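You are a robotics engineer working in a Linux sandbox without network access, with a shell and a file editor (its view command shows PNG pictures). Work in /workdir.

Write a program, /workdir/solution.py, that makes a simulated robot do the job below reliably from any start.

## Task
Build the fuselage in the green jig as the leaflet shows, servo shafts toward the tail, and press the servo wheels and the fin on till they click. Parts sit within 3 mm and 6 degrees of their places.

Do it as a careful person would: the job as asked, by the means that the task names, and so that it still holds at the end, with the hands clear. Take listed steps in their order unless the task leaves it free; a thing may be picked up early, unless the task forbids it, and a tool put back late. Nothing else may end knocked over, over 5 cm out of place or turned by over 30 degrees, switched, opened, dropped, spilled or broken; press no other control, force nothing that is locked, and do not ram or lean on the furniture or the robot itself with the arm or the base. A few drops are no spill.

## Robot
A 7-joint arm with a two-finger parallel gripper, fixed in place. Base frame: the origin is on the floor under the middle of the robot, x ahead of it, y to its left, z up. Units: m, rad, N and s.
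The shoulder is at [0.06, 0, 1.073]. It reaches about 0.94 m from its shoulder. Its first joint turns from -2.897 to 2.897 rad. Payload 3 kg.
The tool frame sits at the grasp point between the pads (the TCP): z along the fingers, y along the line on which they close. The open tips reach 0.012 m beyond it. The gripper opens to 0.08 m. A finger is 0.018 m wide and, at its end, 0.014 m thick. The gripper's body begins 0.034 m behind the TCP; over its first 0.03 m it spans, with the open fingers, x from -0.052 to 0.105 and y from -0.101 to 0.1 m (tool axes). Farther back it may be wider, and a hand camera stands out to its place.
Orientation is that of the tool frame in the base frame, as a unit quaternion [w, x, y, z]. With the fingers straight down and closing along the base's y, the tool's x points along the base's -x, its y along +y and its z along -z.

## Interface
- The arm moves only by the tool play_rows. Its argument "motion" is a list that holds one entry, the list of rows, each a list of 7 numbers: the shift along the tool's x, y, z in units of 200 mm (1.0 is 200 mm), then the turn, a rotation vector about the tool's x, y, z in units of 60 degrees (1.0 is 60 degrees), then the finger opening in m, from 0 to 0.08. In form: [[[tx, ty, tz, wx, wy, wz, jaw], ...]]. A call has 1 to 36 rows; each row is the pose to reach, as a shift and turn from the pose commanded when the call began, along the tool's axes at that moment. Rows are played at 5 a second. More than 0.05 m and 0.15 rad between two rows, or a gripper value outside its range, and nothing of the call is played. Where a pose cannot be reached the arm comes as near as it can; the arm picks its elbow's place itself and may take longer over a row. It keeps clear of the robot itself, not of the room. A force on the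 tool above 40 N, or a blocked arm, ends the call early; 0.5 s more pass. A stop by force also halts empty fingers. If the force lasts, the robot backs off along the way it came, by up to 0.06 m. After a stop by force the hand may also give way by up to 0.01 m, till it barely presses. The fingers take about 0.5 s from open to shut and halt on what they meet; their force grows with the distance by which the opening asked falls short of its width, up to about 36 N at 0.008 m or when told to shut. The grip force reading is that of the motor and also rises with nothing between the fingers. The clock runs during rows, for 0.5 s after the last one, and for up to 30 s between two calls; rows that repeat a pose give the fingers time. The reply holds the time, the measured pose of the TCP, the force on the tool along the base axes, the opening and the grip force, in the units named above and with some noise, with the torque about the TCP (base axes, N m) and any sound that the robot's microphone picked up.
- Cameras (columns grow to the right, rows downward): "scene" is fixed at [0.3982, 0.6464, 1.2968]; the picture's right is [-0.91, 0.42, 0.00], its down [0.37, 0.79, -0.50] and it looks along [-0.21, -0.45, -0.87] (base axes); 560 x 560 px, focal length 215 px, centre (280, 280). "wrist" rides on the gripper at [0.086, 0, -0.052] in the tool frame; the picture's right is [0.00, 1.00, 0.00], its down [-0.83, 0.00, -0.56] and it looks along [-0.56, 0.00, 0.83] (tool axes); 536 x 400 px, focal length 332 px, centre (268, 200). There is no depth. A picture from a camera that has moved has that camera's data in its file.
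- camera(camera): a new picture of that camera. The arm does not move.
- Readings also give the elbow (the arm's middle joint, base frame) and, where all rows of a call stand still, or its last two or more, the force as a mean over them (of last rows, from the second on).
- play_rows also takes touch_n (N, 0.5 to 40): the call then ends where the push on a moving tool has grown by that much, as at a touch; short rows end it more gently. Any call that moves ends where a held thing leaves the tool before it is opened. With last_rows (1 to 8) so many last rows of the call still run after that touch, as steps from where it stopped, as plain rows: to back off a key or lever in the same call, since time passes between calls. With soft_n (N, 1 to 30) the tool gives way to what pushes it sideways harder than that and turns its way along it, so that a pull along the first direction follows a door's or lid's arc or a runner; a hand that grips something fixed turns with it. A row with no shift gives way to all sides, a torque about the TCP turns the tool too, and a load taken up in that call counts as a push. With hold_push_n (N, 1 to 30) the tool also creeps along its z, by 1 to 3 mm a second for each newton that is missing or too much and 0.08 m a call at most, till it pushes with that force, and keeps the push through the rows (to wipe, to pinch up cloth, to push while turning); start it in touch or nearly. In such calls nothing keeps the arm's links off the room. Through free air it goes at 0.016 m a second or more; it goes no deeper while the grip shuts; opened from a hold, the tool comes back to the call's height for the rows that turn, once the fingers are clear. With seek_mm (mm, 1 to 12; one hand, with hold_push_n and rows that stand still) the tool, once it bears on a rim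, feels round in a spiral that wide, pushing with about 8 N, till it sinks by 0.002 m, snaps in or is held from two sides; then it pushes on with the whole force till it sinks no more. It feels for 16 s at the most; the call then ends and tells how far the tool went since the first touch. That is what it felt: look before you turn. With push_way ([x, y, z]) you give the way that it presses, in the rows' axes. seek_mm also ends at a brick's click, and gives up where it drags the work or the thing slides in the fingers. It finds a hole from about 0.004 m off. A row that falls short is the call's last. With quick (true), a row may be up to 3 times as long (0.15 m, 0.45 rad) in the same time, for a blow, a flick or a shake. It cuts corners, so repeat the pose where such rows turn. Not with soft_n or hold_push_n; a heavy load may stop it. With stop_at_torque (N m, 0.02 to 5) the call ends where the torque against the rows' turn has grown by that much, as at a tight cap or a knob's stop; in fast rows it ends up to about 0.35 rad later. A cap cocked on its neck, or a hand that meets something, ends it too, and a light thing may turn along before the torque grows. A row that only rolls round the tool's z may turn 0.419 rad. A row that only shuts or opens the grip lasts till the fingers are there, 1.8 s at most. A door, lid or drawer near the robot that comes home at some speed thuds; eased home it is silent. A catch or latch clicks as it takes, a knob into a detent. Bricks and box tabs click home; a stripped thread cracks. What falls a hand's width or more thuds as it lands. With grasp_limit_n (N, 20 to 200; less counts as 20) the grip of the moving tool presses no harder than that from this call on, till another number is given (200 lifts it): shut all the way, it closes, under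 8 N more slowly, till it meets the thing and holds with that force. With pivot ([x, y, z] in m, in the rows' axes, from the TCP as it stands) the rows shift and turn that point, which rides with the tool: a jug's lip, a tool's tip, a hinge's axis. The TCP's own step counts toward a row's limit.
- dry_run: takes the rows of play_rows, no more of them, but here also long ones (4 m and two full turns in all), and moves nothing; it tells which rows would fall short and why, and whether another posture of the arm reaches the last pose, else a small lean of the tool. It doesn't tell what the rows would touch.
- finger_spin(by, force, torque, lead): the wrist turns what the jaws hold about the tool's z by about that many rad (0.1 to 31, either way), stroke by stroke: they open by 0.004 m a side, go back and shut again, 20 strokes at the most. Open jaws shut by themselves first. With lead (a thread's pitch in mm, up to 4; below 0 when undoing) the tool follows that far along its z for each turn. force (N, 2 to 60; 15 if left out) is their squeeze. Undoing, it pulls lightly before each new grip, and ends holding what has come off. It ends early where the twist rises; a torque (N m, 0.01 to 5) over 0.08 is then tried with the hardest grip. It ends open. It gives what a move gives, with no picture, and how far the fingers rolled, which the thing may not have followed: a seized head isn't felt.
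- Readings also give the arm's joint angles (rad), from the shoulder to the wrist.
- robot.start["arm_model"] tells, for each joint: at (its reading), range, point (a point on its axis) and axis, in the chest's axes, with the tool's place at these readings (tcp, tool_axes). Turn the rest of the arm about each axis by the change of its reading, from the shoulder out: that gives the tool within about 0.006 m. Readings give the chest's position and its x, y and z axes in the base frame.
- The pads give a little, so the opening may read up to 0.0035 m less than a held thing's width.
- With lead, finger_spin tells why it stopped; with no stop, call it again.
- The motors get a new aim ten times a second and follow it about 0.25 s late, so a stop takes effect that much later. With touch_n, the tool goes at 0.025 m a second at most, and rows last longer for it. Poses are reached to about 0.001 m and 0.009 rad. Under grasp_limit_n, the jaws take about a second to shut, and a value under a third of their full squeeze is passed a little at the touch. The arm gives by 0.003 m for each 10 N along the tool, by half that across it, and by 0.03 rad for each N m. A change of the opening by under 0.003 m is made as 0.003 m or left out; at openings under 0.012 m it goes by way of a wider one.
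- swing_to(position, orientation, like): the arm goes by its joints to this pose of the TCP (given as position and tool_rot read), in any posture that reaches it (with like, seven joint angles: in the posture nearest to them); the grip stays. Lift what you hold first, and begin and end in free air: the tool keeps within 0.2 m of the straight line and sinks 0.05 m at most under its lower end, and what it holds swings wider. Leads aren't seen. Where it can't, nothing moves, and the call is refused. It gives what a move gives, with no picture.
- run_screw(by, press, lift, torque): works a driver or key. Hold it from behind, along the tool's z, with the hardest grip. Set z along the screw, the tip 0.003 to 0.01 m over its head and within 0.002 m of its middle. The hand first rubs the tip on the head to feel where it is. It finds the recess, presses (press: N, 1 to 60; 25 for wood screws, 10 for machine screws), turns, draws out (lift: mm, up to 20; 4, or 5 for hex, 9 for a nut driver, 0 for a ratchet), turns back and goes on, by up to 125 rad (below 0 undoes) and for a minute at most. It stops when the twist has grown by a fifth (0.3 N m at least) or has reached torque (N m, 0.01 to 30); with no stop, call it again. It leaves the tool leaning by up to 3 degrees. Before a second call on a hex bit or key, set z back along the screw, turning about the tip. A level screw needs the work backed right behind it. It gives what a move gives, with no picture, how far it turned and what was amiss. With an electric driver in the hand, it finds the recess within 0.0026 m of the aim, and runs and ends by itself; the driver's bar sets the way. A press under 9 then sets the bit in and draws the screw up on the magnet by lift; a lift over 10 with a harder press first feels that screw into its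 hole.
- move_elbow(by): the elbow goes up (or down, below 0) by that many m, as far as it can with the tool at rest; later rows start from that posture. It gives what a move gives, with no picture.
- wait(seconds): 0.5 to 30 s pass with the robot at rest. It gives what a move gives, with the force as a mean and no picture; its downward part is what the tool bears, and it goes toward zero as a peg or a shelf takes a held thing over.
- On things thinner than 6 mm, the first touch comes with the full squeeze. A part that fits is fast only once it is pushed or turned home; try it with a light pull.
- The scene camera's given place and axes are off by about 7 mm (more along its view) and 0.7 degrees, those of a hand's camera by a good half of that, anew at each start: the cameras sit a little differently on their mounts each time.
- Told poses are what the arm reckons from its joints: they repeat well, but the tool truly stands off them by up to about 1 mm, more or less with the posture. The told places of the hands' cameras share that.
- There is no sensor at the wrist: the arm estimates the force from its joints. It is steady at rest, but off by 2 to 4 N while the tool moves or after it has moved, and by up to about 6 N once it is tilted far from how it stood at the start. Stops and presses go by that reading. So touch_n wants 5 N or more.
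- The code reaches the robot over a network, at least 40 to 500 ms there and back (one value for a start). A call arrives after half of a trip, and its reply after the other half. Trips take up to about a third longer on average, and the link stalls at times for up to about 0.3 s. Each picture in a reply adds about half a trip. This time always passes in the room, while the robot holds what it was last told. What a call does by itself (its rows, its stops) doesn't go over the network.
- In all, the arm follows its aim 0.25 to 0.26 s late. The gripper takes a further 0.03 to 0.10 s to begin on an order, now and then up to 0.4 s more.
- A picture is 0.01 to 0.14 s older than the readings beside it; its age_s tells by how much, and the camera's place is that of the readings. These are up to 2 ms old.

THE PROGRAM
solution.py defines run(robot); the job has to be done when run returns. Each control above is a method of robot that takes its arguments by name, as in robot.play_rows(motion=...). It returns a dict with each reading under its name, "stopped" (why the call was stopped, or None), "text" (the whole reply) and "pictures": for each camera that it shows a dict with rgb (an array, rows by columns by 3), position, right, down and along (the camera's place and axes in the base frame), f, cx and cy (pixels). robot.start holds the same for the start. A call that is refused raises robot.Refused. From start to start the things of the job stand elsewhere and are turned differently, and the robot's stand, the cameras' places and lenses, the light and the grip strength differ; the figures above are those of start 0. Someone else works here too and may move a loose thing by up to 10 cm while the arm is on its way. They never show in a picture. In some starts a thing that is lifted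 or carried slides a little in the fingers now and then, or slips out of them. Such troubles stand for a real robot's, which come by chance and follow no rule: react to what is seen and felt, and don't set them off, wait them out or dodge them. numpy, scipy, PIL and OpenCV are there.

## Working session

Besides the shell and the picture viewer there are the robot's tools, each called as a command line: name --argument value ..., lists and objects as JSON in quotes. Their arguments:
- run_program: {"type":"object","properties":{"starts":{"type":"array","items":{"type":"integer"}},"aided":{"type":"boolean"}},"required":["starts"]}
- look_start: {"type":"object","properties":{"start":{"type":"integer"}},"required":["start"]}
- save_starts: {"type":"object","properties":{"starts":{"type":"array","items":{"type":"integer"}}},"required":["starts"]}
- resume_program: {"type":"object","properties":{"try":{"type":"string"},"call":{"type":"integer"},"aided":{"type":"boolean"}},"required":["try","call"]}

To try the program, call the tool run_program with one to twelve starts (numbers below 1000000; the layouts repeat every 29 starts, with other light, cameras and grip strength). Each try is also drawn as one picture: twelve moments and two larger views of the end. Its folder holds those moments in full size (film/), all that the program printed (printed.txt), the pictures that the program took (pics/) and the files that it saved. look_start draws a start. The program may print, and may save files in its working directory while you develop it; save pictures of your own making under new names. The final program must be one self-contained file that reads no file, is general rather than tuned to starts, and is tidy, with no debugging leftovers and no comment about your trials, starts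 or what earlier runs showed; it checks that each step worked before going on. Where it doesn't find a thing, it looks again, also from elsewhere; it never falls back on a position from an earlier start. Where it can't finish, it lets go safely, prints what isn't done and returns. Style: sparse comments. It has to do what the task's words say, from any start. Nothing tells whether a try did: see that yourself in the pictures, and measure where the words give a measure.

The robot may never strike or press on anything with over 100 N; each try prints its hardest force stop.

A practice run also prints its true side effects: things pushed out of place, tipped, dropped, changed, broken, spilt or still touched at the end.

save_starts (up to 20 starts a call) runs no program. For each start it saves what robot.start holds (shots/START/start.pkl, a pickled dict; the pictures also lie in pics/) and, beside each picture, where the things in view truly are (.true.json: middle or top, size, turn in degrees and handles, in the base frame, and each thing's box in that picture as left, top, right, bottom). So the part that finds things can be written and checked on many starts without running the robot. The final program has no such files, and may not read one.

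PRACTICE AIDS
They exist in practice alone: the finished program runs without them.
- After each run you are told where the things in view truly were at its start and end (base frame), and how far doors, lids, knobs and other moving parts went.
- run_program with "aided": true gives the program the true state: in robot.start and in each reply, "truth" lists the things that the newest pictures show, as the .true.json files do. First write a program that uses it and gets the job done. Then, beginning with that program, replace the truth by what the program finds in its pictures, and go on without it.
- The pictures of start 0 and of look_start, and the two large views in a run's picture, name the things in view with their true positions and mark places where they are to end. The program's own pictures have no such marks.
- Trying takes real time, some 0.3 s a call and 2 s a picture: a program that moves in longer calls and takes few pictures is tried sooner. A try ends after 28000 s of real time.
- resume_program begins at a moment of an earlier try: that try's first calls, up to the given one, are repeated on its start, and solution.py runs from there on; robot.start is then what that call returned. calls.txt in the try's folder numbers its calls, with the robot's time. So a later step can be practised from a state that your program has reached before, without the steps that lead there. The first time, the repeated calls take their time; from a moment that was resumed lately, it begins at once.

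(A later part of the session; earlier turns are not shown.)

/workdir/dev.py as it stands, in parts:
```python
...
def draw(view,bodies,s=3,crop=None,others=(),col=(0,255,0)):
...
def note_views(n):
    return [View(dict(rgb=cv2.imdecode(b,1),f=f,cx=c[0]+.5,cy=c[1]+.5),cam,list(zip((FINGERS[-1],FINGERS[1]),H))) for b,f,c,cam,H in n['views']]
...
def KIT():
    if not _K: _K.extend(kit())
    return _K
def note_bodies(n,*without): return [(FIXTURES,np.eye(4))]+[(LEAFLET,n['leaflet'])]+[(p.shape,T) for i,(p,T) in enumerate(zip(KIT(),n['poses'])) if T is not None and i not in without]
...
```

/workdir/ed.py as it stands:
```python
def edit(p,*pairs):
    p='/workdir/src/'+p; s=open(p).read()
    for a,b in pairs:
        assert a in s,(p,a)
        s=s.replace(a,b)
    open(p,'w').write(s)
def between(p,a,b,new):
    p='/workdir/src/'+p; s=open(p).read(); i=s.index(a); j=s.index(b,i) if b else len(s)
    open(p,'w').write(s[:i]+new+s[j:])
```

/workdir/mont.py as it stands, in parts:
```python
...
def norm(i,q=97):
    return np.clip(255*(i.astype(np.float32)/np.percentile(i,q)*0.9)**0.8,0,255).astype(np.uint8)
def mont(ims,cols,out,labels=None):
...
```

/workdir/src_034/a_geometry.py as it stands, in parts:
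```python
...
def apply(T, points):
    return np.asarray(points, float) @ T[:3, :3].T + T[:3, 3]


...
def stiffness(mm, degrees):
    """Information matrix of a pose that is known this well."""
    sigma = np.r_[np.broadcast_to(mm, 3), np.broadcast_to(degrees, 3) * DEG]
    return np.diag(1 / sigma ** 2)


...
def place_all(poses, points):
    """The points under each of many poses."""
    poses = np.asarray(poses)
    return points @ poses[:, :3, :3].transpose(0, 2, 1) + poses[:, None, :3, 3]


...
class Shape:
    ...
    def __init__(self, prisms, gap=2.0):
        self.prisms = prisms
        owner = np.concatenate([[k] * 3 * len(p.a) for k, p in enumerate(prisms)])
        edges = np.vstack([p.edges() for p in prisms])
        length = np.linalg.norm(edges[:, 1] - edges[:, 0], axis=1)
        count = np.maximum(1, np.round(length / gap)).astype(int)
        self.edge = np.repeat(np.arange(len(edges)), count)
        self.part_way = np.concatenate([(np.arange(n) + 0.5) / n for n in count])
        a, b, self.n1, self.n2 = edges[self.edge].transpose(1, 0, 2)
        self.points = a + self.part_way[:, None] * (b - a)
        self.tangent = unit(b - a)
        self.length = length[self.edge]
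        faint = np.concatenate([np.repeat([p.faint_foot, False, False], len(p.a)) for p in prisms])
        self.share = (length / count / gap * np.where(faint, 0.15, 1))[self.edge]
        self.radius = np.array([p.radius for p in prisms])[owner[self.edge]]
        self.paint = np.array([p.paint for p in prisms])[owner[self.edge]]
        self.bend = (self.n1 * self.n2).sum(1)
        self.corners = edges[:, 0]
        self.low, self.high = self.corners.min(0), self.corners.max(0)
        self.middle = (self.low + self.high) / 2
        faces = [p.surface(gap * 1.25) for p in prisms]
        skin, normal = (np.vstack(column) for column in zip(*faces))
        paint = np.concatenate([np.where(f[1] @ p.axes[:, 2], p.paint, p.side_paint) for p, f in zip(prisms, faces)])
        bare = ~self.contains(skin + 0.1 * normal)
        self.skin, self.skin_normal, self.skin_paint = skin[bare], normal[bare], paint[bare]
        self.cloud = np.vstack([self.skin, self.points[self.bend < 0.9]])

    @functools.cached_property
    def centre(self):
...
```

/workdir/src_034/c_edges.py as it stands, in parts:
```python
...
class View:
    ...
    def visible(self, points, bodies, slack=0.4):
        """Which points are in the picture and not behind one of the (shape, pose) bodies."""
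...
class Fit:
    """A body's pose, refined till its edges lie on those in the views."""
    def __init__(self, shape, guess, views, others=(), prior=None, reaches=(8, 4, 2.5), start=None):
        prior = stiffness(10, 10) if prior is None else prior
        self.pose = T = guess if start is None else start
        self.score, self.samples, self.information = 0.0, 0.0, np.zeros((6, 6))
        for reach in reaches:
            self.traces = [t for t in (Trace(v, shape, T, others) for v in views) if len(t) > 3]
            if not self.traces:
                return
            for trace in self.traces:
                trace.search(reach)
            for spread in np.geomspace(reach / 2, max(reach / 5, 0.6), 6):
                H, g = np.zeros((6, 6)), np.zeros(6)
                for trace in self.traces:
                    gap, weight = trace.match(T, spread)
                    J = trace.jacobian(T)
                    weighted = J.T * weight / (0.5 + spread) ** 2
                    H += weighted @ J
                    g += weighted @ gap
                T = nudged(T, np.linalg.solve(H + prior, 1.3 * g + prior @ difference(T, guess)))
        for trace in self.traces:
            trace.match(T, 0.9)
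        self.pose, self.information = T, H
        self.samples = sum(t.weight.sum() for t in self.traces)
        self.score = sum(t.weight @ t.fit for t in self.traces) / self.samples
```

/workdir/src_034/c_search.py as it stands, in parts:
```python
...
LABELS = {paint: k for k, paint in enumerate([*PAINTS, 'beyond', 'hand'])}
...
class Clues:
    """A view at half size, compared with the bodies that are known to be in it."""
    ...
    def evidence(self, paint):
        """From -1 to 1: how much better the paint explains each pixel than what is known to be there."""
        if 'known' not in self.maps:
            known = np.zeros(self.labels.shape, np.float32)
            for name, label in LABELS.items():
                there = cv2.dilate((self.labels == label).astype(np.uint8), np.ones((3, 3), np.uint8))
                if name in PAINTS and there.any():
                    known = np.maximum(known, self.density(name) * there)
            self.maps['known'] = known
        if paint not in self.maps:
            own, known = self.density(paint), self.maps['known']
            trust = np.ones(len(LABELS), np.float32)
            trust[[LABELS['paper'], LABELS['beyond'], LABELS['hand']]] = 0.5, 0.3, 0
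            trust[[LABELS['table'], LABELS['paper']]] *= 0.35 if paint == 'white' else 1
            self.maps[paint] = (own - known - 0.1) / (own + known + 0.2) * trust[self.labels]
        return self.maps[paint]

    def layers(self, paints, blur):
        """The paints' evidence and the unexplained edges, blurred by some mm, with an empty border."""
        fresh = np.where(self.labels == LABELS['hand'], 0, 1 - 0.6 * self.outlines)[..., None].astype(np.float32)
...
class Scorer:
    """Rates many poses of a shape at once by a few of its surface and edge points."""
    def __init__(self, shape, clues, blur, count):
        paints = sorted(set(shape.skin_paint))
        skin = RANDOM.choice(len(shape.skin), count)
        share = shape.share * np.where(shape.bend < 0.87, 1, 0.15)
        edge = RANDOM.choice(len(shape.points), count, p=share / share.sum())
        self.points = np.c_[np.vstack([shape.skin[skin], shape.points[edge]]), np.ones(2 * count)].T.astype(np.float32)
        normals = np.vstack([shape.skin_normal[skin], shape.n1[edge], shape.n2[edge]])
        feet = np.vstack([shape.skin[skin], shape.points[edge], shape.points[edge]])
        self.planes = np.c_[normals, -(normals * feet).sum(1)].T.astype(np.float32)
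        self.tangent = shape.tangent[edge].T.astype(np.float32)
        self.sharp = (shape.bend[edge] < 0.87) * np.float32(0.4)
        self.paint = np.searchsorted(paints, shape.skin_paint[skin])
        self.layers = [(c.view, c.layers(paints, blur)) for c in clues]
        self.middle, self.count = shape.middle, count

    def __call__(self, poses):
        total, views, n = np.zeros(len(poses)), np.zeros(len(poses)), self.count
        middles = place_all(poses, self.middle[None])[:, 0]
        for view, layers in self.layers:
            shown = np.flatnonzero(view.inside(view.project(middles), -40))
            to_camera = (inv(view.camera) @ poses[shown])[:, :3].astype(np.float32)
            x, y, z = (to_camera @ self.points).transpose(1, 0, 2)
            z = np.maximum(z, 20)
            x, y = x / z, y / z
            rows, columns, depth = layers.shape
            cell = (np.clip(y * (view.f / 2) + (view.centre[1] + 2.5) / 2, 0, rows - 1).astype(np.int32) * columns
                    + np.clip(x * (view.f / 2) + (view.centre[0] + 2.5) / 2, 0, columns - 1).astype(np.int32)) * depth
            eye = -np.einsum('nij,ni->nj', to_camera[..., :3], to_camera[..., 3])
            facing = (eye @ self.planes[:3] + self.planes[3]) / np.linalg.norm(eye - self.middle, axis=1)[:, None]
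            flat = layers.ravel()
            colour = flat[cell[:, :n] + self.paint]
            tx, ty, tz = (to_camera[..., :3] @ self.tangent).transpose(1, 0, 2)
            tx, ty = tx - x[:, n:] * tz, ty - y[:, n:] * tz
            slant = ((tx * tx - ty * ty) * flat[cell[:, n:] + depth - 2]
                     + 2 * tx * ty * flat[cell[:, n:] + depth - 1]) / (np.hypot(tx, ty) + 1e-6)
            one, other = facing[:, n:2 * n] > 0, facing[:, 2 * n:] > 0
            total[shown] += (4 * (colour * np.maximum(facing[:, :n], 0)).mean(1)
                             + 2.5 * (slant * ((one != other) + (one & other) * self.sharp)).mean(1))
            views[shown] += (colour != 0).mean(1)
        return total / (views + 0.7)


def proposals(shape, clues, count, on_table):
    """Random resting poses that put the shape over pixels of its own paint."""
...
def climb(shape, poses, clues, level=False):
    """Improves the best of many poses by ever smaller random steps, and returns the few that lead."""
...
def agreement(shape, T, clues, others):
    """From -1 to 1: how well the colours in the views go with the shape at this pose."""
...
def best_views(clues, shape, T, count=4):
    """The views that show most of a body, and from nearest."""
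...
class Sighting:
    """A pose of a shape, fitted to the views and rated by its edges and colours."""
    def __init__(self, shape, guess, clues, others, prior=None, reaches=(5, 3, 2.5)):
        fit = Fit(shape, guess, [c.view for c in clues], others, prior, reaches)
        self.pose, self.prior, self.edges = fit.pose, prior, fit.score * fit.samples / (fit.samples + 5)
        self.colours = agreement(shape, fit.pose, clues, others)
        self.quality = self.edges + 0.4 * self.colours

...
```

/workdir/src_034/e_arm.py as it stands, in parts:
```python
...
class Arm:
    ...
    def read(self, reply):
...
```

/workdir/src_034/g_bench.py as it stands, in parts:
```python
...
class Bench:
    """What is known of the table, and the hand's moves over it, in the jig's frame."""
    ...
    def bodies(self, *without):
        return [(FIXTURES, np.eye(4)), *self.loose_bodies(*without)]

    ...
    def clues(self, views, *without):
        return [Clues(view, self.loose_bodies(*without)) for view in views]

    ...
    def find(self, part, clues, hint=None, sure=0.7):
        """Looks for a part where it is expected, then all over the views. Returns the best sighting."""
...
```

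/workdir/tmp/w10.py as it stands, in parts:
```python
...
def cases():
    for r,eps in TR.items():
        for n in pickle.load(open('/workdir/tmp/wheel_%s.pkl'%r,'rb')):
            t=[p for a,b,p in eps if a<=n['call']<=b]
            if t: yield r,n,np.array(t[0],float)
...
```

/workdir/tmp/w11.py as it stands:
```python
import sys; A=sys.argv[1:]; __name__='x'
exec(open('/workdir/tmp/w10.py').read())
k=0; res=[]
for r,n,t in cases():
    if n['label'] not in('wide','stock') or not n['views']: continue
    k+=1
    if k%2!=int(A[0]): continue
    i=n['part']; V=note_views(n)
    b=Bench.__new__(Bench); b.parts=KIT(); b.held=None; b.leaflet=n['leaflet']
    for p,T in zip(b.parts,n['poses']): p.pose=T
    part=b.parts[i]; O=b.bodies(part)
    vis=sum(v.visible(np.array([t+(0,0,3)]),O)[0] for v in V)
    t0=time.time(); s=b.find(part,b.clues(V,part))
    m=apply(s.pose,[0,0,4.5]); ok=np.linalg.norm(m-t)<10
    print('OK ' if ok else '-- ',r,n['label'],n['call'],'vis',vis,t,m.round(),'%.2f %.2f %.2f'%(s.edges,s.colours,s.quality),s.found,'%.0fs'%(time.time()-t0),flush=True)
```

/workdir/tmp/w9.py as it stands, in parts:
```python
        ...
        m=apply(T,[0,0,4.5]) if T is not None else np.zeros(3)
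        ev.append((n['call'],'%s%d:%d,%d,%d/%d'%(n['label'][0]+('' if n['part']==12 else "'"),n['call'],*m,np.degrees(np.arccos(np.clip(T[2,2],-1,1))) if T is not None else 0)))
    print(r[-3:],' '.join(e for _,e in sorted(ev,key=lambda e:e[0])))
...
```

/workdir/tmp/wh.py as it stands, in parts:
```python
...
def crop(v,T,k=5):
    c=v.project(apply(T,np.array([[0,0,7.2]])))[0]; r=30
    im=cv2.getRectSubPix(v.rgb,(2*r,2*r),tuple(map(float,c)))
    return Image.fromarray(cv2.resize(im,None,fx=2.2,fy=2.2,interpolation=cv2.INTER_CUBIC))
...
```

```bash
cd /workdir; cat > tmp/e.py <<'E'
from ed import *
edit('a_geometry.py',("""        self.cloud = np.vstack([self.skin, self.points[self.bend < 0.9]])
""","""        self.cloud = np.vstack([self.skin, self.points[self.bend < 0.9]])
        self.white = (self.skin_paint == 'white').all()
"""))
edit('c_edges.py',("""        self.score = sum(t.weight @ t.fit for t in self.traces) / self.samples
""","""        self.score = sum(t.weight @ t.fit for t in self.traces) / self.samples

    def all_round(self):
        \"\"\"The score of the edges that run in the direction in which they are seen worst.\"\"\"
        seen = sum(t.weight @ t.fit - abs(t.weight * t.fit @ (t.normal @ (1, 1j)) ** 2) for t in self.traces)
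        return seen / (self.samples + 12)
"""))
edit('c_search.py',("""        self.colours = agreement(shape, fit.pose, clues, others)
""","""        if shape.white:
            self.edges = math.sqrt(max(fit.all_round(), 0))
        self.colours = agreement(shape, fit.pose, clues, others)
"""),
("""            trust[[LABELS['table'], LABELS['paper']]] *=""","""            trust[[LABELS['table'], LABELS['paper'], LABELS['beyond']]] *="""),
("""            total[shown] += (4 * (colour * np.maximum(facing[:, :n], 0)).mean(1)
                             + 2.5 * (slant * ((one != other) + (one & other) * self.sharp)).mean(1))
""","""            slant *= (one != other) + (one & other) * self.sharp
            edges = slant.mean(1)
            if self.white:
                edges -= np.abs((slant * (tx + 1j * ty) ** 2 / (tx * tx + ty * ty + 1e-9)).mean(1))
            total[shown] += 4 * (colour * np.maximum(facing[:, :n], 0)).mean(1) + 2.5 * edges
"""),
("self.middle, self.count = shape.middle, count","self.middle, self.count, self.white = shape.middle, count, shape.white"))
E
PYTHONPATH=. python3 tmp/e.py; export OMP_NUM_THREADS=1 PYTHONWARNINGS=ignore; (python3 tmp/w11.py 0 > tmp/o0.txt & python3 tmp/w11.py 1 > tmp/o1.txt; wait); sort -k2,2 -k4,4n tmp/o0.txt tmp/o1.txt
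```

```text
OK  127 wide 734 vis 3 [328. -81.   4.] [328. -82.   5.] 0.67 -0.08 0.63 True 2s
--  127 stock 787 vis 8 [328. -81.   4.] [461. 372.  10.] 0.23 0.31 0.36 False 2s
OK  127 wide 819 vis 3 [328. -81.   4.] [328. -82.   5.] 0.69 -0.07 0.66 True 2s
OK  131 wide 621 vis 3 [409. -62.   4.] [410. -61.  12.] 0.62 0.18 0.68 True 2s
OK  133 wide 842 vis 3 [348. -78.   4.] [348. -79.   4.] 0.82 -0.10 0.78 True 2s
--  133 stock 896 vis 7 [348. -78.   4.] [-197.  280.    5.] 0.41 0.30 0.53 True 2s
--  133 stock 956 vis 4 [348. -78.   4.] [500. 232.   5.] 0.20 0.29 0.32 False 3s
--  135 wide 826 vis 3 [  98. -214.   10.] [321. -58.  13.] 0.18 0.47 0.29 False 1s
OK  135 stock 908 vis 3 [  98. -214.   10.] [ 100. -209.   16.] 0.38 -0.01 0.28 False 2s
OK  135 wide 957 vis 2 [  98. -214.   10.] [ 100. -211.    5.] 0.30 -0.02 0.29 False 1s
--  135 stock 1033 vis 3 [  98. -214.   10.] [386. 268.  67.] 0.33 0.30 0.45 True 3s
--  135 stock 1074 vis 3 [  98. -214.   10.] [345. 438.   5.] 0.32 0.31 0.45 True 2s
--  135 wide 1074 vis 3 [  98. -214.   10.] [345. 438.   5.] 0.32 0.31 0.45 True 2s
--  137 wide 1057 vis 3 [ 573. -193.    4.] [355. -43.  20.] 0.35 -0.13 0.30 False 2s
--  137 stock 1144 vis 2 [ 573. -193.    4.] [-58. 320.  10.] 0.12 0.28 0.23 False 3s
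--  137 stock 1186 vis 2 [ 573. -193.    4.] [391. 372.  10.] 0.30 0.33 0.42 False 2s
--  137 wide 1186 vis 2 [ 573. -193.    4.] [393. 360.  10.] 0.13 0.32 0.26 False 2s
--  140 wide 1410 vis 3 [348. -96.   4.] [ 112. -105.   14.] 0.05 0.48 0.20 False 2s
--  140 stock 1461 vis 5 [348. -96.   4.] [-55. 366.   4.] 0.14 0.30 0.26 False 2s
--  140 stock 1506 vis 5 [348. -96.   4.] [675.  93.   5.] 0.12 0.23 0.21 False 3s
--  140 stock 1573 vis 4 [348. -96.   4.] [ 21. 428.   4.] 0.26 0.22 0.35 False 2s
--  140 wide 1608 vis 0 [348. -96.   4.] [-36. 195.  43.] 0.17 0.28 0.28 False 2s
--  140 stock 1671 vis 5 [348. -96.   4.] [-54. 358.  10.] 0.24 0.28 0.35 False 2s
--  140 stock 1739 vis 5 [348. -96.   4.] [675.  99.   4.] 0.15 0.22 0.24 False 3s
OK  144 wide 754 vis 3 [316. -79.   4.] [316. -79.   5.] 0.63 -0.06 0.61 True 2s
OK  144 wide 817 vis 3 [ -95. -184.    4.] [ -95. -184.    4.] 0.58 0.01 0.58 True 2s
--  144 wide 874 vis 3 [  99. -199.   10.] [ 347. -100.    5.] 0.24 0.22 0.33 False 1s
OK  144 stock 929 vis 3 [  99. -199.   10.] [  97. -203.    4.] 0.36 -0.02 0.35 False 4s
--  145 wide 903 vis 0 [ 622. -115.   13.] [418. 224.  11.] 0.20 0.31 0.32 False 1s
OK  145 stock 965 vis 4 [ 622. -115.   13.] [ 624. -116.   12.] 0.75 0.73 1.03 True 2s
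OK  145 wide 1139 vis 3 [ -17. -198.    4.] [ -17. -198.    4.] 0.77 -0.02 0.77 True 1s
```

```bash
cd /workdir; cat > tmp/e.py <<'E'
from ed import *
edit('c_search.py',("""            trust[[LABELS['table'], LABELS['paper'], LABELS['beyond']]] *= 0.35 if paint == 'white' else 1
            self.maps[paint] = (own - known - 0.1) / (own + known + 0.2) * trust[self.labels]
""","""            self.maps[paint] = (own - known - 0.1) / (own + known + 0.2) * trust[self.labels]
            if paint == 'white':
                pale = np.isin(self.labels, [LABELS['table'], LABELS['paper'], LABELS['beyond']])
                self.maps[paint][pale] = 0.35 * np.minimum(self.maps[paint][pale], 0)
"""))
E
PYTHONPATH=. python3 tmp/e.py; cat > tmp/w12.py <<'E'
import sys; A=sys.argv[1:]; __name__='x'
exec(open('/workdir/tmp/w10.py').read())
C=list(cases()); ims=[]; lab=[]
for r,n,t in C:
    if n['label'] not in('stock',) : continue
    i=n['part']; V=note_views(n); sh=KIT()[i].shape
    Ts=[m['poses'][m['part']] for rr,m,tt in C if rr==r and (tt==t).all() and m['label'] in('inspect','pre-grasp') and np.linalg.norm(apply(m['poses'][m['part']],[0,0,4.5])-t)<4]
    T=Ts[-1]; O=note_bodies(n,i); cl=[Clues(v,O[1:]) for v in V]
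    P=proposals(sh,cl,15000,True); d=np.linalg.norm(place_all(P,sh.middle[None])[:,0]-t,axis=1)
    Q,sc=climb(sh,P,cl)
    s1=Scorer(sh,cl,1.8,400); s2=Scorer(sh,cl,1.0,400)
    S=Sighting(sh,T,best_views(cl,sh,T,5),O,stiffness(3,8))
    print(r,n['call'],'near props',(d<6).sum(),'true %.2f %.2f'%(s1(T[None])[0],s2(T[None])[0]),'best %.2f %.2f'%(s1(Q[:1])[0],s2(Q[:1])[0]),'top120 %.2f'%np.sort(s1(P))[-120],apply(Q[0],sh.middle).round(),'sight %.2f %.2f'%(S.edges,S.colours))
    vs=[v for v in V if v.visible(np.array([t+(0,0,3)]),O)[0]][:5]
    ims+=[crop(v,t,25,100) for v in vs]+[np.zeros((100,100,3),np.uint8)]*(5-len(vs)); lab+=['%s %d'%(r,n['call'])]+['']*4
mont(ims,10,'/workdir/tmp/a.png',lab)
E
python3 tmp/w12.py
```

```text
127 787 near props 145 true 0.09 0.17 best 0.13 0.19 top120 -0.09 [329. -82.   5.] sight 0.67 -0.12
133 896 near props 98 true 0.03 0.09 best 0.06 0.12 top120 -0.08 [348. -79.   5.] sight 0.76 -0.13
133 956 near props 29 true 0.01 0.08 best 0.04 0.09 top120 -0.08 [697. 112.  13.] sight 0.69 -0.12
135 908 near props 81 true -0.16 -0.09 best -0.05 -0.02 top120 -0.11 [  99. -210.    5.] sight 0.42 -0.06
135 1033 near props 71 true -0.18 -0.11 best 0.03 0.11 top120 -0.10 [705. 369.  13.] sight 0.40 -0.07
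135 1074 near props 66 true -0.15 -0.18 best -0.01 0.04 top120 -0.08 [365. 358.   2.] sight 0.39 -0.08
137 1144 near props 12 true -0.04 0.03 best 0.04 0.06 top120 -0.11 [ 574. -193.    6.] sight 0.67 -0.12
137 1186 near props 6 true -0.02 0.01 best 0.01 0.09 top120 -0.10 [391. 362.  12.] sight 0.67 -0.11
140 1461 near props 109 true 0.02 0.02 best 0.00 0.05 top120 -0.11 [350. -97.   3.] sight 0.51 -0.14
140 1506 near props 51 true -0.07 -0.03 best -0.00 0.08 top120 -0.09 [676. 104.   1.] sight 0.50 -0.17
140 1573 near props 46 true -0.05 -0.01 best 0.08 0.15 top120 -0.08 [-26. 206.  10.] sight 0.49 -0.15
140 1671 near props 105 true 0.04 0.04 best 0.03 0.03 top120 -0.10 [349. -97.   4.] sight 0.49 -0.14
140 1739 near props 62 true -0.05 0.01 best 0.02 0.02 top120 -0.10 [675. 105.   9.] sight 0.51 -0.16
144 929 near props 76 true -0.10 -0.07 best 0.05 0.13 top120 -0.10 [  99. -200.    9.] sight 0.52 -0.08
145 965 near props 0 true 0.73 0.85 best 0.03 0.07 top120 -0.11 [419. 350.   8.] sight 0.68 0.85
```

View /workdir/tmp/a.png

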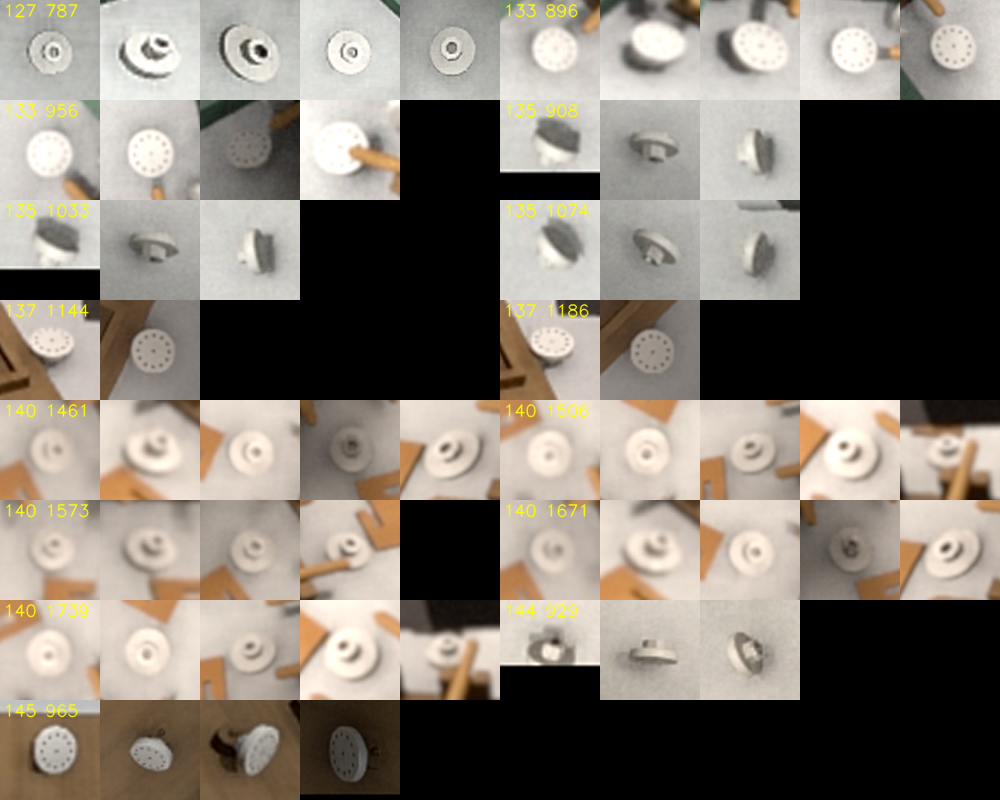

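```bash
cd /workdir; cat > tmp/e.py <<'E'
from ed import *
edit('c_search.py',("""            self.maps[paint] = (own - known - 0.1) / (own + known + 0.2) * trust[self.labels]
            if paint == 'white':
                pale = np.isin(self.labels, [LABELS['table'], LABELS['paper'], LABELS['beyond']])
                self.maps[paint][pale] = 0.35 * np.minimum(self.maps[paint][pale], 0)
""","""            trust[[LABELS['table'], LABELS['paper'], LABELS['beyond']]] *= 0.02 if paint == 'white' else 1
            self.maps[paint] = (own - known - 0.1) / (own + known + 0.2) * trust[self.labels]
"""))
E
PYTHONPATH=. python3 tmp/e.py; export OMP_NUM_THREADS=1 PYTHONWARNINGS=ignore; python3 tmp/w12.py; (python3 tmp/w11.py 0 > tmp/o0.txt & python3 tmp/w11.py 1 > tmp/o1.txt; wait); sort -k2,2 -k4,4n tmp/o0.txt tmp/o1.txt
```

```text
127 787 near props 145 true 0.23 0.30 best 0.27 0.30 top120 0.00 [329. -82.   4.] sight 0.67 -0.00
133 896 near props 98 true 0.18 0.22 best 0.19 0.24 top120 -0.00 [350. -79.   5.] sight 0.76 -0.01
133 956 near props 29 true 0.13 0.19 best 0.12 0.20 top120 -0.01 [348. -79.   6.] sight 0.69 -0.00
135 908 near props 81 true -0.09 -0.03 best 0.10 0.18 top120 -0.01 [ 102. -213.    5.] sight 0.42 0.01
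135 1033 near props 71 true -0.11 -0.05 best 0.07 0.11 top120 -0.01 [ 101. -213.    3.] sight 0.40 0.01
135 1074 near props 66 true -0.08 -0.11 best 0.13 0.07 top120 -0.01 [ 102. -214.    5.] sight 0.39 0.00
137 1144 near props 12 true 0.05 0.12 best 0.15 0.18 top120 -0.01 [ 574. -194.    6.] sight 0.67 -0.01
137 1186 near props 6 true 0.07 0.09 best 0.08 0.11 top120 -0.01 [ 576. -194.    4.] sight 0.67 -0.01
140 1461 near props 109 true 0.16 0.16 best 0.19 0.21 top120 -0.01 [350. -96.   4.] sight 0.51 -0.00
140 1506 near props 51 true 0.11 0.12 best 0.17 0.16 top120 -0.01 [349. -96.   4.] sight 0.50 0.00
140 1573 near props 46 true 0.09 0.14 best 0.16 0.18 top120 -0.01 [351. -97.   4.] sight 0.49 -0.00
140 1671 near props 105 true 0.15 0.18 best 0.15 0.17 top120 -0.01 [349. -97.   7.] sight 0.49 -0.01
140 1739 near props 62 true 0.10 0.17 best 0.14 0.16 top120 -0.01 [349. -97.   7.] sight 0.51 0.00
144 929 near props 76 true -0.04 -0.01 best 0.21 0.25 top120 -0.01 [ 101. -199.   13.] sight 0.52 0.00
145 965 near props 0 true 0.73 0.85 best 0.04 0.04 top120 -0.02 [423. 358.   5.] sight 0.68 0.85
OK  127 wide 734 vis 3 [328. -81.   4.] [328. -82.   5.] 0.67 -0.00 0.67 True 2s
OK  127 stock 787 vis 8 [328. -81.   4.] [328. -82.   5.] 0.68 -0.00 0.68 True 4s
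OK  127 wide 819 vis 3 [328. -81.   4.] [328. -82.   5.] 0.69 -0.00 0.68 True 2s
OK  131 wide 621 vis 3 [409. -62.   4.] [410. -61.  11.] 0.62 0.11 0.64 True 2s
OK  133 wide 842 vis 3 [348. -78.   4.] [348. -79.   4.] 0.82 -0.00 0.81 True 1s
OK  133 stock 896 vis 7 [348. -78.   4.] [348. -79.   4.] 0.75 -0.00 0.75 True 2s
OK  133 stock 956 vis 4 [348. -78.   4.] [348. -79.   4.] 0.69 0.00 0.69 True 3s
--  135 wide 826 vis 3 [  98. -214.   10.] [326. -56.  11.] 0.21 0.54 0.31 False 1s
OK  135 stock 908 vis 3 [  98. -214.   10.] [ 100. -210.   16.] 0.38 -0.00 0.30 False 3s
OK  135 wide 957 vis 2 [  98. -214.   10.] [ 100. -211.    5.] 0.30 -0.00 0.30 False 1s
OK  135 stock 1033 vis 3 [  98. -214.   10.] [  98. -208.    4.] 0.29 -0.00 0.29 False 3s
OK  135 stock 1074 vis 3 [  98. -214.   10.] [ 102. -209.   10.] 0.33 0.00 0.33 False 3s
OK  135 wide 1074 vis 3 [  98. -214.   10.] [ 101. -211.   15.] 0.31 -0.00 0.23 False 3s
OK  137 wide 1057 vis 3 [ 573. -193.    4.] [ 573. -193.    5.] 0.78 0.04 0.79 True 2s
OK  137 stock 1144 vis 2 [ 573. -193.    4.] [ 573. -193.    4.] 0.67 0.02 0.67 True 3s
OK  137 stock 1186 vis 2 [ 573. -193.    4.] [ 573. -193.    4.] 0.67 0.00 0.67 True 3s
OK  137 wide 1186 vis 2 [ 573. -193.    4.] [ 573. -193.    4.] 0.67 0.02 0.68 True 3s
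--  140 wide 1410 vis 3 [348. -96.   4.] [  99. -110.   10.] 0.30 -0.16 0.24 False 2s
OK  140 stock 1461 vis 5 [348. -96.   4.] [350. -97.   5.] 0.52 -0.01 0.52 True 3s
OK  140 stock 1506 vis 5 [348. -96.   4.] [348. -97.   4.] 0.46 -0.01 0.46 True 4s
OK  140 stock 1573 vis 4 [348. -96.   4.] [350. -96.   4.] 0.48 0.00 0.48 True 4s
--  140 wide 1608 vis 0 [348. -96.   4.] [179.  59.  10.] 0.11 0.15 0.17 False 1s
OK  140 stock 1671 vis 5 [348. -96.   4.] [350. -97.   5.] 0.53 -0.00 0.53 True 3s
OK  140 stock 1739 vis 5 [348. -96.   4.] [349. -97.   5.] 0.54 0.00 0.55 True 4s
OK  144 wide 754 vis 3 [316. -79.   4.] [316. -79.   5.] 0.62 -0.00 0.62 True 2s
OK  144 wide 817 vis 3 [ -95. -184.    4.] [ -95. -185.    4.] 0.57 0.00 0.57 True 1s
--  144 wide 874 vis 3 [  99. -199.   10.] [371. -93.   5.] 0.21 0.17 0.26 False 1s
OK  144 stock 929 vis 3 [  99. -199.   10.] [  97. -203.    4.] 0.37 -0.00 0.37 False 3s
--  145 wide 903 vis 0 [ 622. -115.   13.] [ 195. -107.   10.] 0.10 -0.05 0.05 False 1s
OK  145 stock 965 vis 4 [ 622. -115.   13.] [ 623. -116.   13.] 0.70 0.88 1.05 True 2s
OK  145 wide 1139 vis 3 [ -17. -198.    4.] [ -17. -198.    4.] 0.77 -0.00 0.77 True 1s
```

```bash
cd /workdir; cat > tmp/w13.py <<'E'
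import sys; A=sys.argv[1:]; __name__='x'
exec(open('/workdir/tmp/w10.py').read())
k=0; res=[]
for r,n,t in cases():
    if n['label'] not in('inspect',): continue
    k+=1
    if k%2!=int(A[0]): continue
    i=n['part']; V=note_views(n)
    b=Bench.__new__(Bench); b.parts=KIT(); b.held=None; b.leaflet=n['leaflet']
    for p,T in zip(b.parts,n['poses']): p.pose=T
    part=b.parts[i]; O=b.bodies(part); T0=part.pose
    vis=sum(v.visible(np.array([t+(0,0,3)]),O)[0] for v in V)
    s=b.find(part,b.clues(V,part),None)
    m=apply(s.pose,[0,0,4.5]); ok=np.linalg.norm(m-t)<8
    tilt=lambda T:np.degrees(np.arccos(np.clip(T[2,2],-1,1)))
    print(('T' if ok else 'F')+('found' if s.found else '-'),r,n['call'],'v%d'%vis,'%d,%d,%d/%d'%(*m,tilt(s.pose)),'(%d/%d)'%(apply(T0,[0,0,4.5])[2],tilt(T0)) if ok else '','%.2f %.2f %.2f'%(s.edges,s.colours,s.quality),flush=True)
E
export OMP_NUM_THREADS=1 PYTHONWARNINGS=ignore; (python3 tmp/w13.py 0 > tmp/o0.txt & python3 tmp/w13.py 1 > tmp/o1.txt; wait); sort -k1,1 -k2,2 -k3,3n tmp/o0.txt tmp/o1.txt | grep -v "^F- .* v0" | paste -d'|' - -;  cat tmp/o?.txt | grep -c "^F- .* v0"
```

```text
F- 125 652 v2 609,-88,8/0  0.15 0.76 0.46|F- 125 659 v1 701,-214,10/90  0.41 -0.00 0.41
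F- 125 665 v2 449,-84,10/171  0.27 -0.14 0.22|F- 125 674 v2 165,89,14/90  0.04 0.61 0.28
F- 125 681 v2 545,46,8/0  0.19 0.65 0.45|F- 125 688 v2 518,67,10/89  0.11 0.01 0.11
F- 135 832 v2 101,-208,4/179  0.27 0.01 0.27|F- 135 863 v2 123,-59,10/89  0.18 0.32 0.31
F- 135 916 v2 92,-113,4/0  0.21 -0.00 0.21|F- 135 1082 v2 7,-57,10/89  0.18 0.46 0.36
F- 137 1039 v2 603,-1,8/0  0.12 0.74 0.42|F- 144 937 v2 350,-122,10/90  0.34 0.10 0.38
F- 145 1054 v2 295,80,14/89  0.24 0.29 0.35|Ffound 135 855 v0 -26,173,9/144  0.54 0.01 0.51
Ffound 140 1399 v2 182,-47,20/44  0.39 0.70 0.65|Ffound 145 917 v0 168,76,7/51  0.49 0.04 0.51
T- 135 811 v2 97,-214,4/179 (11/152) 0.31 0.01 0.32|T- 135 848 v2 101,-208,7/136 (11/116) 0.36 0.00 0.34
T- 144 858 v2 96,-198,4/179 (11/116) 0.36 0.00 0.36|Tfound 124 784 v2 326,-41,20/0 (20/0) 0.80 0.95 1.18
Tfound 124 853 v2 314,-18,22/42 (22/42) 0.63 0.92 1.00|Tfound 124 862 v2 314,-18,21/32 (22/43) 0.69 0.73 0.98
Tfound 124 870 v2 314,-18,20/31 (22/43) 0.63 0.70 0.91|Tfound 126 782 v2 567,-76,8/179 (3/0) 0.58 0.88 0.93
Tfound 126 789 v2 567,-76,8/179 (3/1) 0.63 0.89 0.98|Tfound 126 798 v2 567,-76,8/179 (2/1) 0.62 0.88 0.97
Tfound 126 805 v2 567,-76,8/179 (3/1) 0.60 0.89 0.95|Tfound 127 723 v2 328,-81,4/179 (4/0) 0.61 0.00 0.61
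Tfound 127 747 v2 328,-81,4/179 (-1/2) 0.57 0.00 0.57|Tfound 127 795 v2 328,-81,4/179 (-1/2) 0.66 -0.00 0.66
Tfound 127 803 v2 328,-81,4/179 (9/117) 0.67 0.00 0.67|Tfound 127 841 v2 328,-81,4/179 (4/179) 0.63 0.01 0.64
Tfound 131 612 v2 410,-61,7/164 (18/2) 0.62 0.16 0.68|Tfound 131 627 v2 410,-61,7/163 (2/20) 0.62 0.27 0.73
Tfound 131 634 v2 410,-61,7/162 (4/0) 0.65 0.23 0.74|Tfound 133 832 v2 348,-78,4/0 (6/119) 0.76 -0.00 0.76
Tfound 133 849 v2 348,-78,4/0 (4/0) 0.80 -0.00 0.80|Tfound 133 904 v2 348,-78,4/0 (15/94) 0.79 -0.01 0.79
Tfound 133 911 v2 348,-78,4/0 (12/60) 0.62 0.00 0.62|Tfound 133 919 v2 348,-78,4/0 (26/90) 0.78 -0.00 0.78
Tfound 133 963 v2 348,-78,4/0 (4/0) 0.80 0.00 0.80|Tfound 133 969 v2 348,-79,4/0 (4/0) 0.70 0.00 0.70
Tfound 133 977 v2 348,-78,4/0 (4/0) 0.76 0.00 0.77|Tfound 133 1036 v2 348,-78,4/0 (4/0) 0.79 -0.00 0.79
Tfound 134 744 v2 406,-61,7/19 (7/21) 0.82 0.27 0.93|Tfound 134 753 v2 406,-61,6/21 (6/20) 0.77 0.33 0.90
Tfound 134 760 v2 406,-61,6/18 (7/20) 0.81 0.32 0.94|Tfound 135 841 v1 102,-212,10/90 (4/34) 0.60 0.01 0.61
Tfound 135 1113 v2 -51,-198,4/33 (4/35) 0.68 0.01 0.69|Tfound 137 1203 v2 573,-193,4/0 (4/0) 0.68 0.36 0.82
Tfound 137 1209 v2 573,-193,4/0 (4/0) 0.80 0.13 0.85|Tfound 140 1468 v2 348,-96,4/179 (7/35) 0.58 -0.00 0.58
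Tfound 140 1617 v0 345,-92,10/90 (11/165) 0.45 0.00 0.45|Tfound 140 1626 v2 348,-96,4/179 (4/179) 0.51 0.00 0.51
Tfound 140 1633 v2 349,-96,4/179 (14/89) 0.55 0.00 0.55|Tfound 140 1677 v2 348,-96,4/179 (4/179) 0.55 0.01 0.55
Tfound 140 1686 v2 348,-96,4/179 (4/179) 0.53 0.01 0.53|Tfound 140 1693 v2 348,-96,4/179 (17/117) 0.47 0.01 0.47
Tfound 141 766 v2 307,-133,4/179 (4/179) 0.60 0.00 0.60|Tfound 141 773 v2 306,-133,4/179 (4/179) 0.69 0.00 0.69
Tfound 141 790 v2 307,-133,4/179 (4/179) 0.67 0.00 0.67|Tfound 141 818 v2 126,-185,4/179 (4/179) 0.68 -0.00 0.68
Tfound 141 850 v2 112,-215,4/179 (4/179) 0.62 0.01 0.62|Tfound 144 745 v2 316,-79,4/179 (4/179) 0.58 0.00 0.58
Tfound 144 761 v2 316,-79,4/179 (4/179) 0.63 0.00 0.63|Tfound 144 777 v2 316,-79,4/179 (4/179) 0.61 0.00 0.61
Tfound 144 806 v2 -95,-184,4/179 (4/179) 0.57 0.00 0.57|Tfound 144 825 v2 -95,-184,4/179 (4/179) 0.52 0.01 0.52
Tfound 145 974 v2 623,-115,12/53 (13/67) 0.79 0.80 1.11|Tfound 145 1119 v2 -17,-198,4/0 (11/116) 0.69 0.00 0.69
Tfound 145 1146 v2 -17,-198,4/0 (4/0) 0.66 0.01 0.66|
41
```

```bash
cd /workdir; cat > tmp/w14.py <<'E'
import sys; A=sys.argv[1:]; __name__='x'
exec(open('/workdir/tmp/w10.py').read())
ims=[];lab=[]
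for r,n,t in cases():
    if n['label'] not in('inspect',) or (r,n['call']) not in [('124',862),('124',870),('145',974),('125',665),('125',681),('145',1054),('135',1082),('144',937)]: continue
    i=n['part']; V=note_views(n)
    b=Bench.__new__(Bench); b.parts=KIT(); b.held=None; b.leaflet=n['leaflet']
    for p,T in zip(b.parts,n['poses']): p.pose=T
    part=b.parts[i]; O=b.bodies(part); T0=part.pose; cl=b.clues(V,part)
    tilt=lambda T:np.degrees(np.arccos(np.clip(T[2,2],-1,1)))
    o=''
    for h in (T0,None):
        s=b.find(part,cl,h,np.inf); f=Fit(part.shape,s.pose,V,O,stiffness(.1,.1),(2.5,))
        o+=' | %d,%d,%d/%d'%(*apply(s.pose,[0,0,4.5]),tilt(s.pose))+' %.2f %.2f %.2f plain %.2f'%(s.edges,s.colours,s.quality,f.score)
    print(r,n['call'],o,'scorer %.2f %.2f'%tuple(Scorer(part.shape,cl,1.0,400)(np.array([T0,s.pose]))))
    for v in V: ims+=[draw(v,[(part.shape,T0)],3,150,O,col=None),draw(v,[(part.shape,T0)],3,150,O)]; lab+=['%s %d'%(r,n['call']),'']
mont(ims,8,'/workdir/tmp/a.png',lab)
E
python3 tmp/w14.py
```

```text
135 1082  | 99,-214,10/90 0.42 0.01 0.42 plain 0.34 | 97,-214,4/179 0.26 0.01 0.26 plain 0.11 scorer -0.08 -0.05
144 937  | 99,-199,10/98 0.52 0.01 0.52 plain 0.60 | 349,-122,10/89 0.34 0.11 0.39 plain 0.19 scorer -0.03 0.08
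145 974  | 622,-115,13/67 0.80 0.91 1.16 plain 0.77 | 622,-115,13/67 0.79 0.90 1.15 plain 0.76 scorer 0.99 0.96
145 1054  | 434,-63,10/90 0.40 0.07 0.43 plain 0.31 | 300,86,14/90 0.20 0.61 0.44 plain 0.23 scorer -0.09 0.12
125 665  | 404,-61,6/51 0.35 0.09 0.39 plain 0.64 | 449,-84,9/174 0.25 -0.11 0.19 plain 0.08 scorer -0.16 -0.33
125 681  | 545,46,8/0 0.18 0.61 0.43 plain 0.11 | 544,46,8/0 0.18 0.64 0.43 plain 0.12 scorer -0.11 0.18
124 862  | 314,-18,22/43 0.73 0.94 1.11 plain 0.74 | 315,-18,20/19 0.48 0.60 0.72 plain 0.34 scorer 0.69 0.68
124 870  | 314,-17,21/43 0.65 0.94 1.02 plain 0.75 | 314,-18,20/31 0.66 0.71 0.94 plain 0.61 scorer 0.58 0.56
```

View /workdir/tmp/a.png

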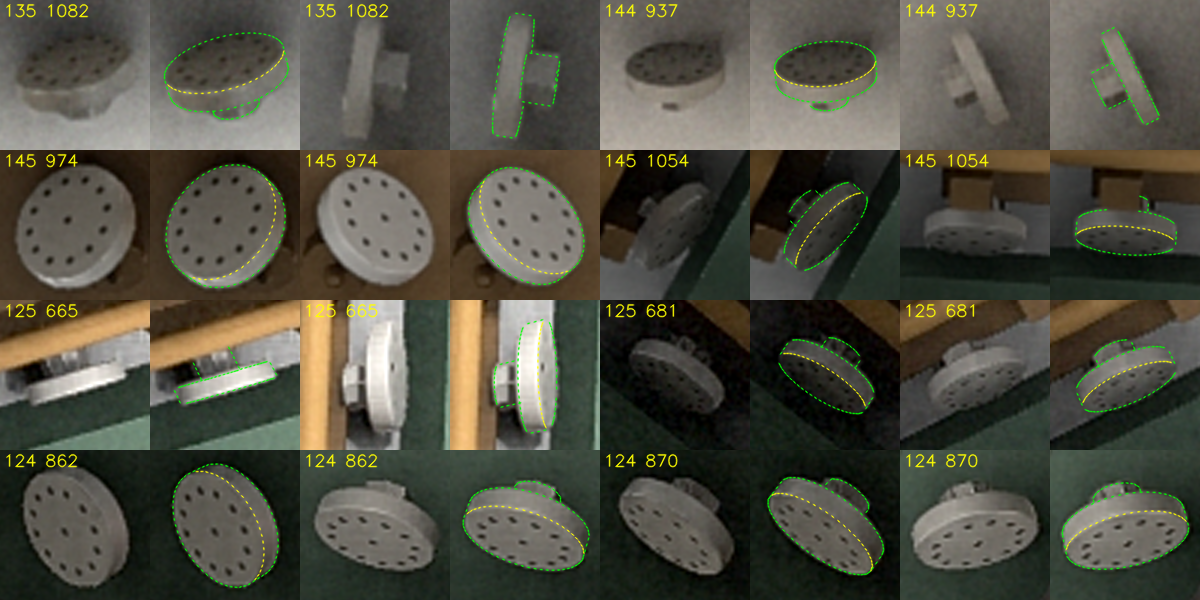

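```bash
cd /workdir; cat > tmp/e.py <<'E'
from ed import *
between('c_edges.py','''
    def all_round''',None,'''

def weakest(weights, values, slopes, doubt):
    """The mean value of edges in the direction in which it is least. Slopes are complex numbers."""
    turns = slopes ** 2 / (np.abs(slopes) ** 2 + 1e-9)
    a, b = (weights * values).sum(-1), weights.sum(-1) + doubt
    c, d = (weights * values * turns).sum(-1), (weights * turns).sum(-1)
    p, q = np.array([a * b - (c * d.conj()).real, a * a - np.abs(c) ** 2]) / (b * b - np.abs(d) ** 2)
    return p - np.sqrt(np.maximum(p * p - q, 0))
''')
edit('c_search.py',("""        if shape.white:
            self.edges = math.sqrt(max(fit.all_round(), 0))
        self.colours = agreement(shape, fit.pose, clues, others)
""","""        self.colours = agreement(shape, fit.pose, clues, others)
        if shape.white and fit.samples:
            # White hardly shows on the table, so its outline may be faint, but has to go all round.
            seen = sum(t.weight.sum() * weakest(t.weight, t.fit, t.along @ (1, 1j), 3) for t in fit.traces)
            self.edges = math.sqrt(max(seen, 0) / (fit.samples + 10))
            self.colours = min(self.colours, self.edges)
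"""),
("""            slant *= (one != other) + (one & other) * self.sharp
            edges = slant.mean(1)
            if self.white:
                edges -= np.abs((slant * (tx + 1j * ty) ** 2 / (tx * tx + ty * ty + 1e-9)).mean(1))
""","""            weight = ((one != other) + (one & other) * self.sharp) / n
            edges = weight.sum(1) * weakest(weight, slant, tx + 1j * ty, 0.03) if self.white else (weight * slant).sum(1)
"""))
E
PYTHONPATH=. python3 tmp/e.py; export OMP_NUM_THREADS=1 PYTHONWARNINGS=ignore; python3 tmp/w14.py;  (python3 tmp/w11.py 0 > tmp/o0.txt & python3 tmp/w11.py 1 > tmp/o1.txt; wait); sort -k2,2 -k4,4n tmp/o0.txt tmp/o1.txt | grep -v "^OK.*True";  (python3 tmp/w13.py 0 > tmp/o0.txt & python3 tmp/w13.py 1 > tmp/o1.txt; wait); sort -k1,1 -k2,2 -k3,3n tmp/o0.txt tmp/o1.txt | grep -v "^F- .* v0" | grep -v ^Tfound | paste -d'|' - -;  cat tmp/o?.txt | grep -c "^F- .* v0"; cat tmp/o?.txt | grep -c Tfound;  cat tmp/o?.txt | grep Tfound | awk '{print $NF}' | sort -n | head -8 | tr '\n' ' '
```

```text
135 1082  | 99,-214,10/90 0.48 0.01 0.48 plain 0.34 | 219,-253,10/89 0.37 0.00 0.37 plain 0.26 scorer -0.10 0.03
144 937  | 99,-199,10/98 0.60 0.01 0.60 plain 0.60 | 348,-122,11/78 0.44 0.09 0.48 plain 0.26 scorer 0.01 -0.08
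145 974  | 622,-115,13/67 0.80 0.80 1.12 plain 0.77 | 623,-115,12/53 0.78 0.78 1.09 plain 0.76 scorer 0.80 0.90
145 1054  | 433,-61,7/51 0.54 0.05 0.56 plain 0.49 | 448,-59,8/66 0.32 -0.02 0.31 plain 0.20 scorer -0.09 0.00
125 665  | 404,-61,6/51 0.46 0.09 0.49 plain 0.64 | 449,-84,10/171 0.28 -0.10 0.24 plain 0.09 scorer -0.28 -0.27
125 681  | 404,-62,7/51 0.60 0.08 0.63 plain 0.59 | 545,46,8/0 0.18 0.18 0.25 plain 0.11 scorer -0.12 0.14
124 862  | 314,-18,22/43 0.79 0.79 1.11 plain 0.74 | 314,-18,21/34 0.70 0.70 0.98 plain 0.64 scorer 0.82 0.77
124 870  | 314,-17,21/43 0.76 0.76 1.07 plain 0.75 | 314,-18,20/31 0.67 0.67 0.94 plain 0.60 scorer 0.64 0.59
--  135 wide 826 vis 3 [  98. -214.   10.] [328. -54.  14.] 0.27 0.27 0.27 False 1s
OK  135 stock 908 vis 3 [  98. -214.   10.] [  96. -216.    5.] 0.38 -0.00 0.38 False 3s
OK  135 wide 957 vis 2 [  98. -214.   10.] [ 100. -212.    4.] 0.31 -0.00 0.31 False 1s
OK  135 stock 1033 vis 3 [  98. -214.   10.] [  97. -216.    5.] 0.33 -0.00 0.33 False 3s
OK  135 stock 1074 vis 3 [  98. -214.   10.] [ 101. -208.   10.] 0.32 0.00 0.32 False 3s
OK  135 wide 1074 vis 3 [  98. -214.   10.] [ 102. -210.    5.] 0.29 -0.00 0.29 False 3s
--  140 wide 1410 vis 3 [348. -96.   4.] [ 100. -101.   10.] 0.16 -0.15 0.10 False 2s
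--  140 wide 1608 vis 0 [348. -96.   4.] [-19. -33.  60.] 0.44 0.12 0.49 True 1s
--  144 wide 874 vis 3 [  99. -199.   10.] [-190. -137.   10.] 0.37 -0.01 0.36 False 1s
OK  144 stock 929 vis 3 [  99. -199.   10.] [  97. -203.    4.] 0.37 -0.00 0.37 False 4s
--  145 wide 903 vis 0 [ 622. -115.   13.] [ 186. -106.    5.] 0.18 -0.02 0.17 False 1s
F- 125 659 v1 503,-188,11/105  0.38 -0.03 0.37|F- 125 665 v2 456,-97,14/12  0.37 -0.02 0.37
F- 125 674 v2 187,-116,10/89  0.22 0.08 0.25|F- 125 681 v2 549,52,8/179  0.18 0.18 0.25
F- 125 688 v2 334,-152,10/90  0.19 -0.02 0.18|F- 135 832 v2 101,-208,4/179  0.28 0.01 0.28
F- 135 863 v2 129,-55,10/89  0.29 0.29 0.31|F- 137 1039 v2 600,-8,14/90  0.28 0.28 0.39
F- 144 937 v2 351,-118,4/0  0.33 0.01 0.33|F- 145 1054 v2 293,76,10/89  0.21 0.21 0.29
Ffound 125 652 v2 634,-108,14/89  0.34 0.34 0.42|Ffound 127 741 v0 460,-85,4/0  0.43 -0.01 0.43
Ffound 135 855 v0 -26,163,14/89  0.48 0.00 0.48|Ffound 135 925 v0 113,150,4/179  0.51 -0.00 0.51
Ffound 140 1701 v0 693,-134,11/132  0.51 -0.00 0.51|T- 135 811 v2 97,-214,4/179 (11/152) 0.33 0.01 0.33
T- 135 848 v2 98,-213,4/179 (11/116) 0.30 0.00 0.30|T- 135 916 v2 102,-209,11/140 (13/73) 0.31 0.00 0.31
T- 135 1082 v2 96,-216,4/179 (10/98) 0.35 0.01 0.35|T- 144 858 v2 96,-198,4/179 (11/116) 0.38 0.00 0.38
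39
53
0.48 0.49 0.53 0.53 0.53 0.54 0.54 0.55 
```

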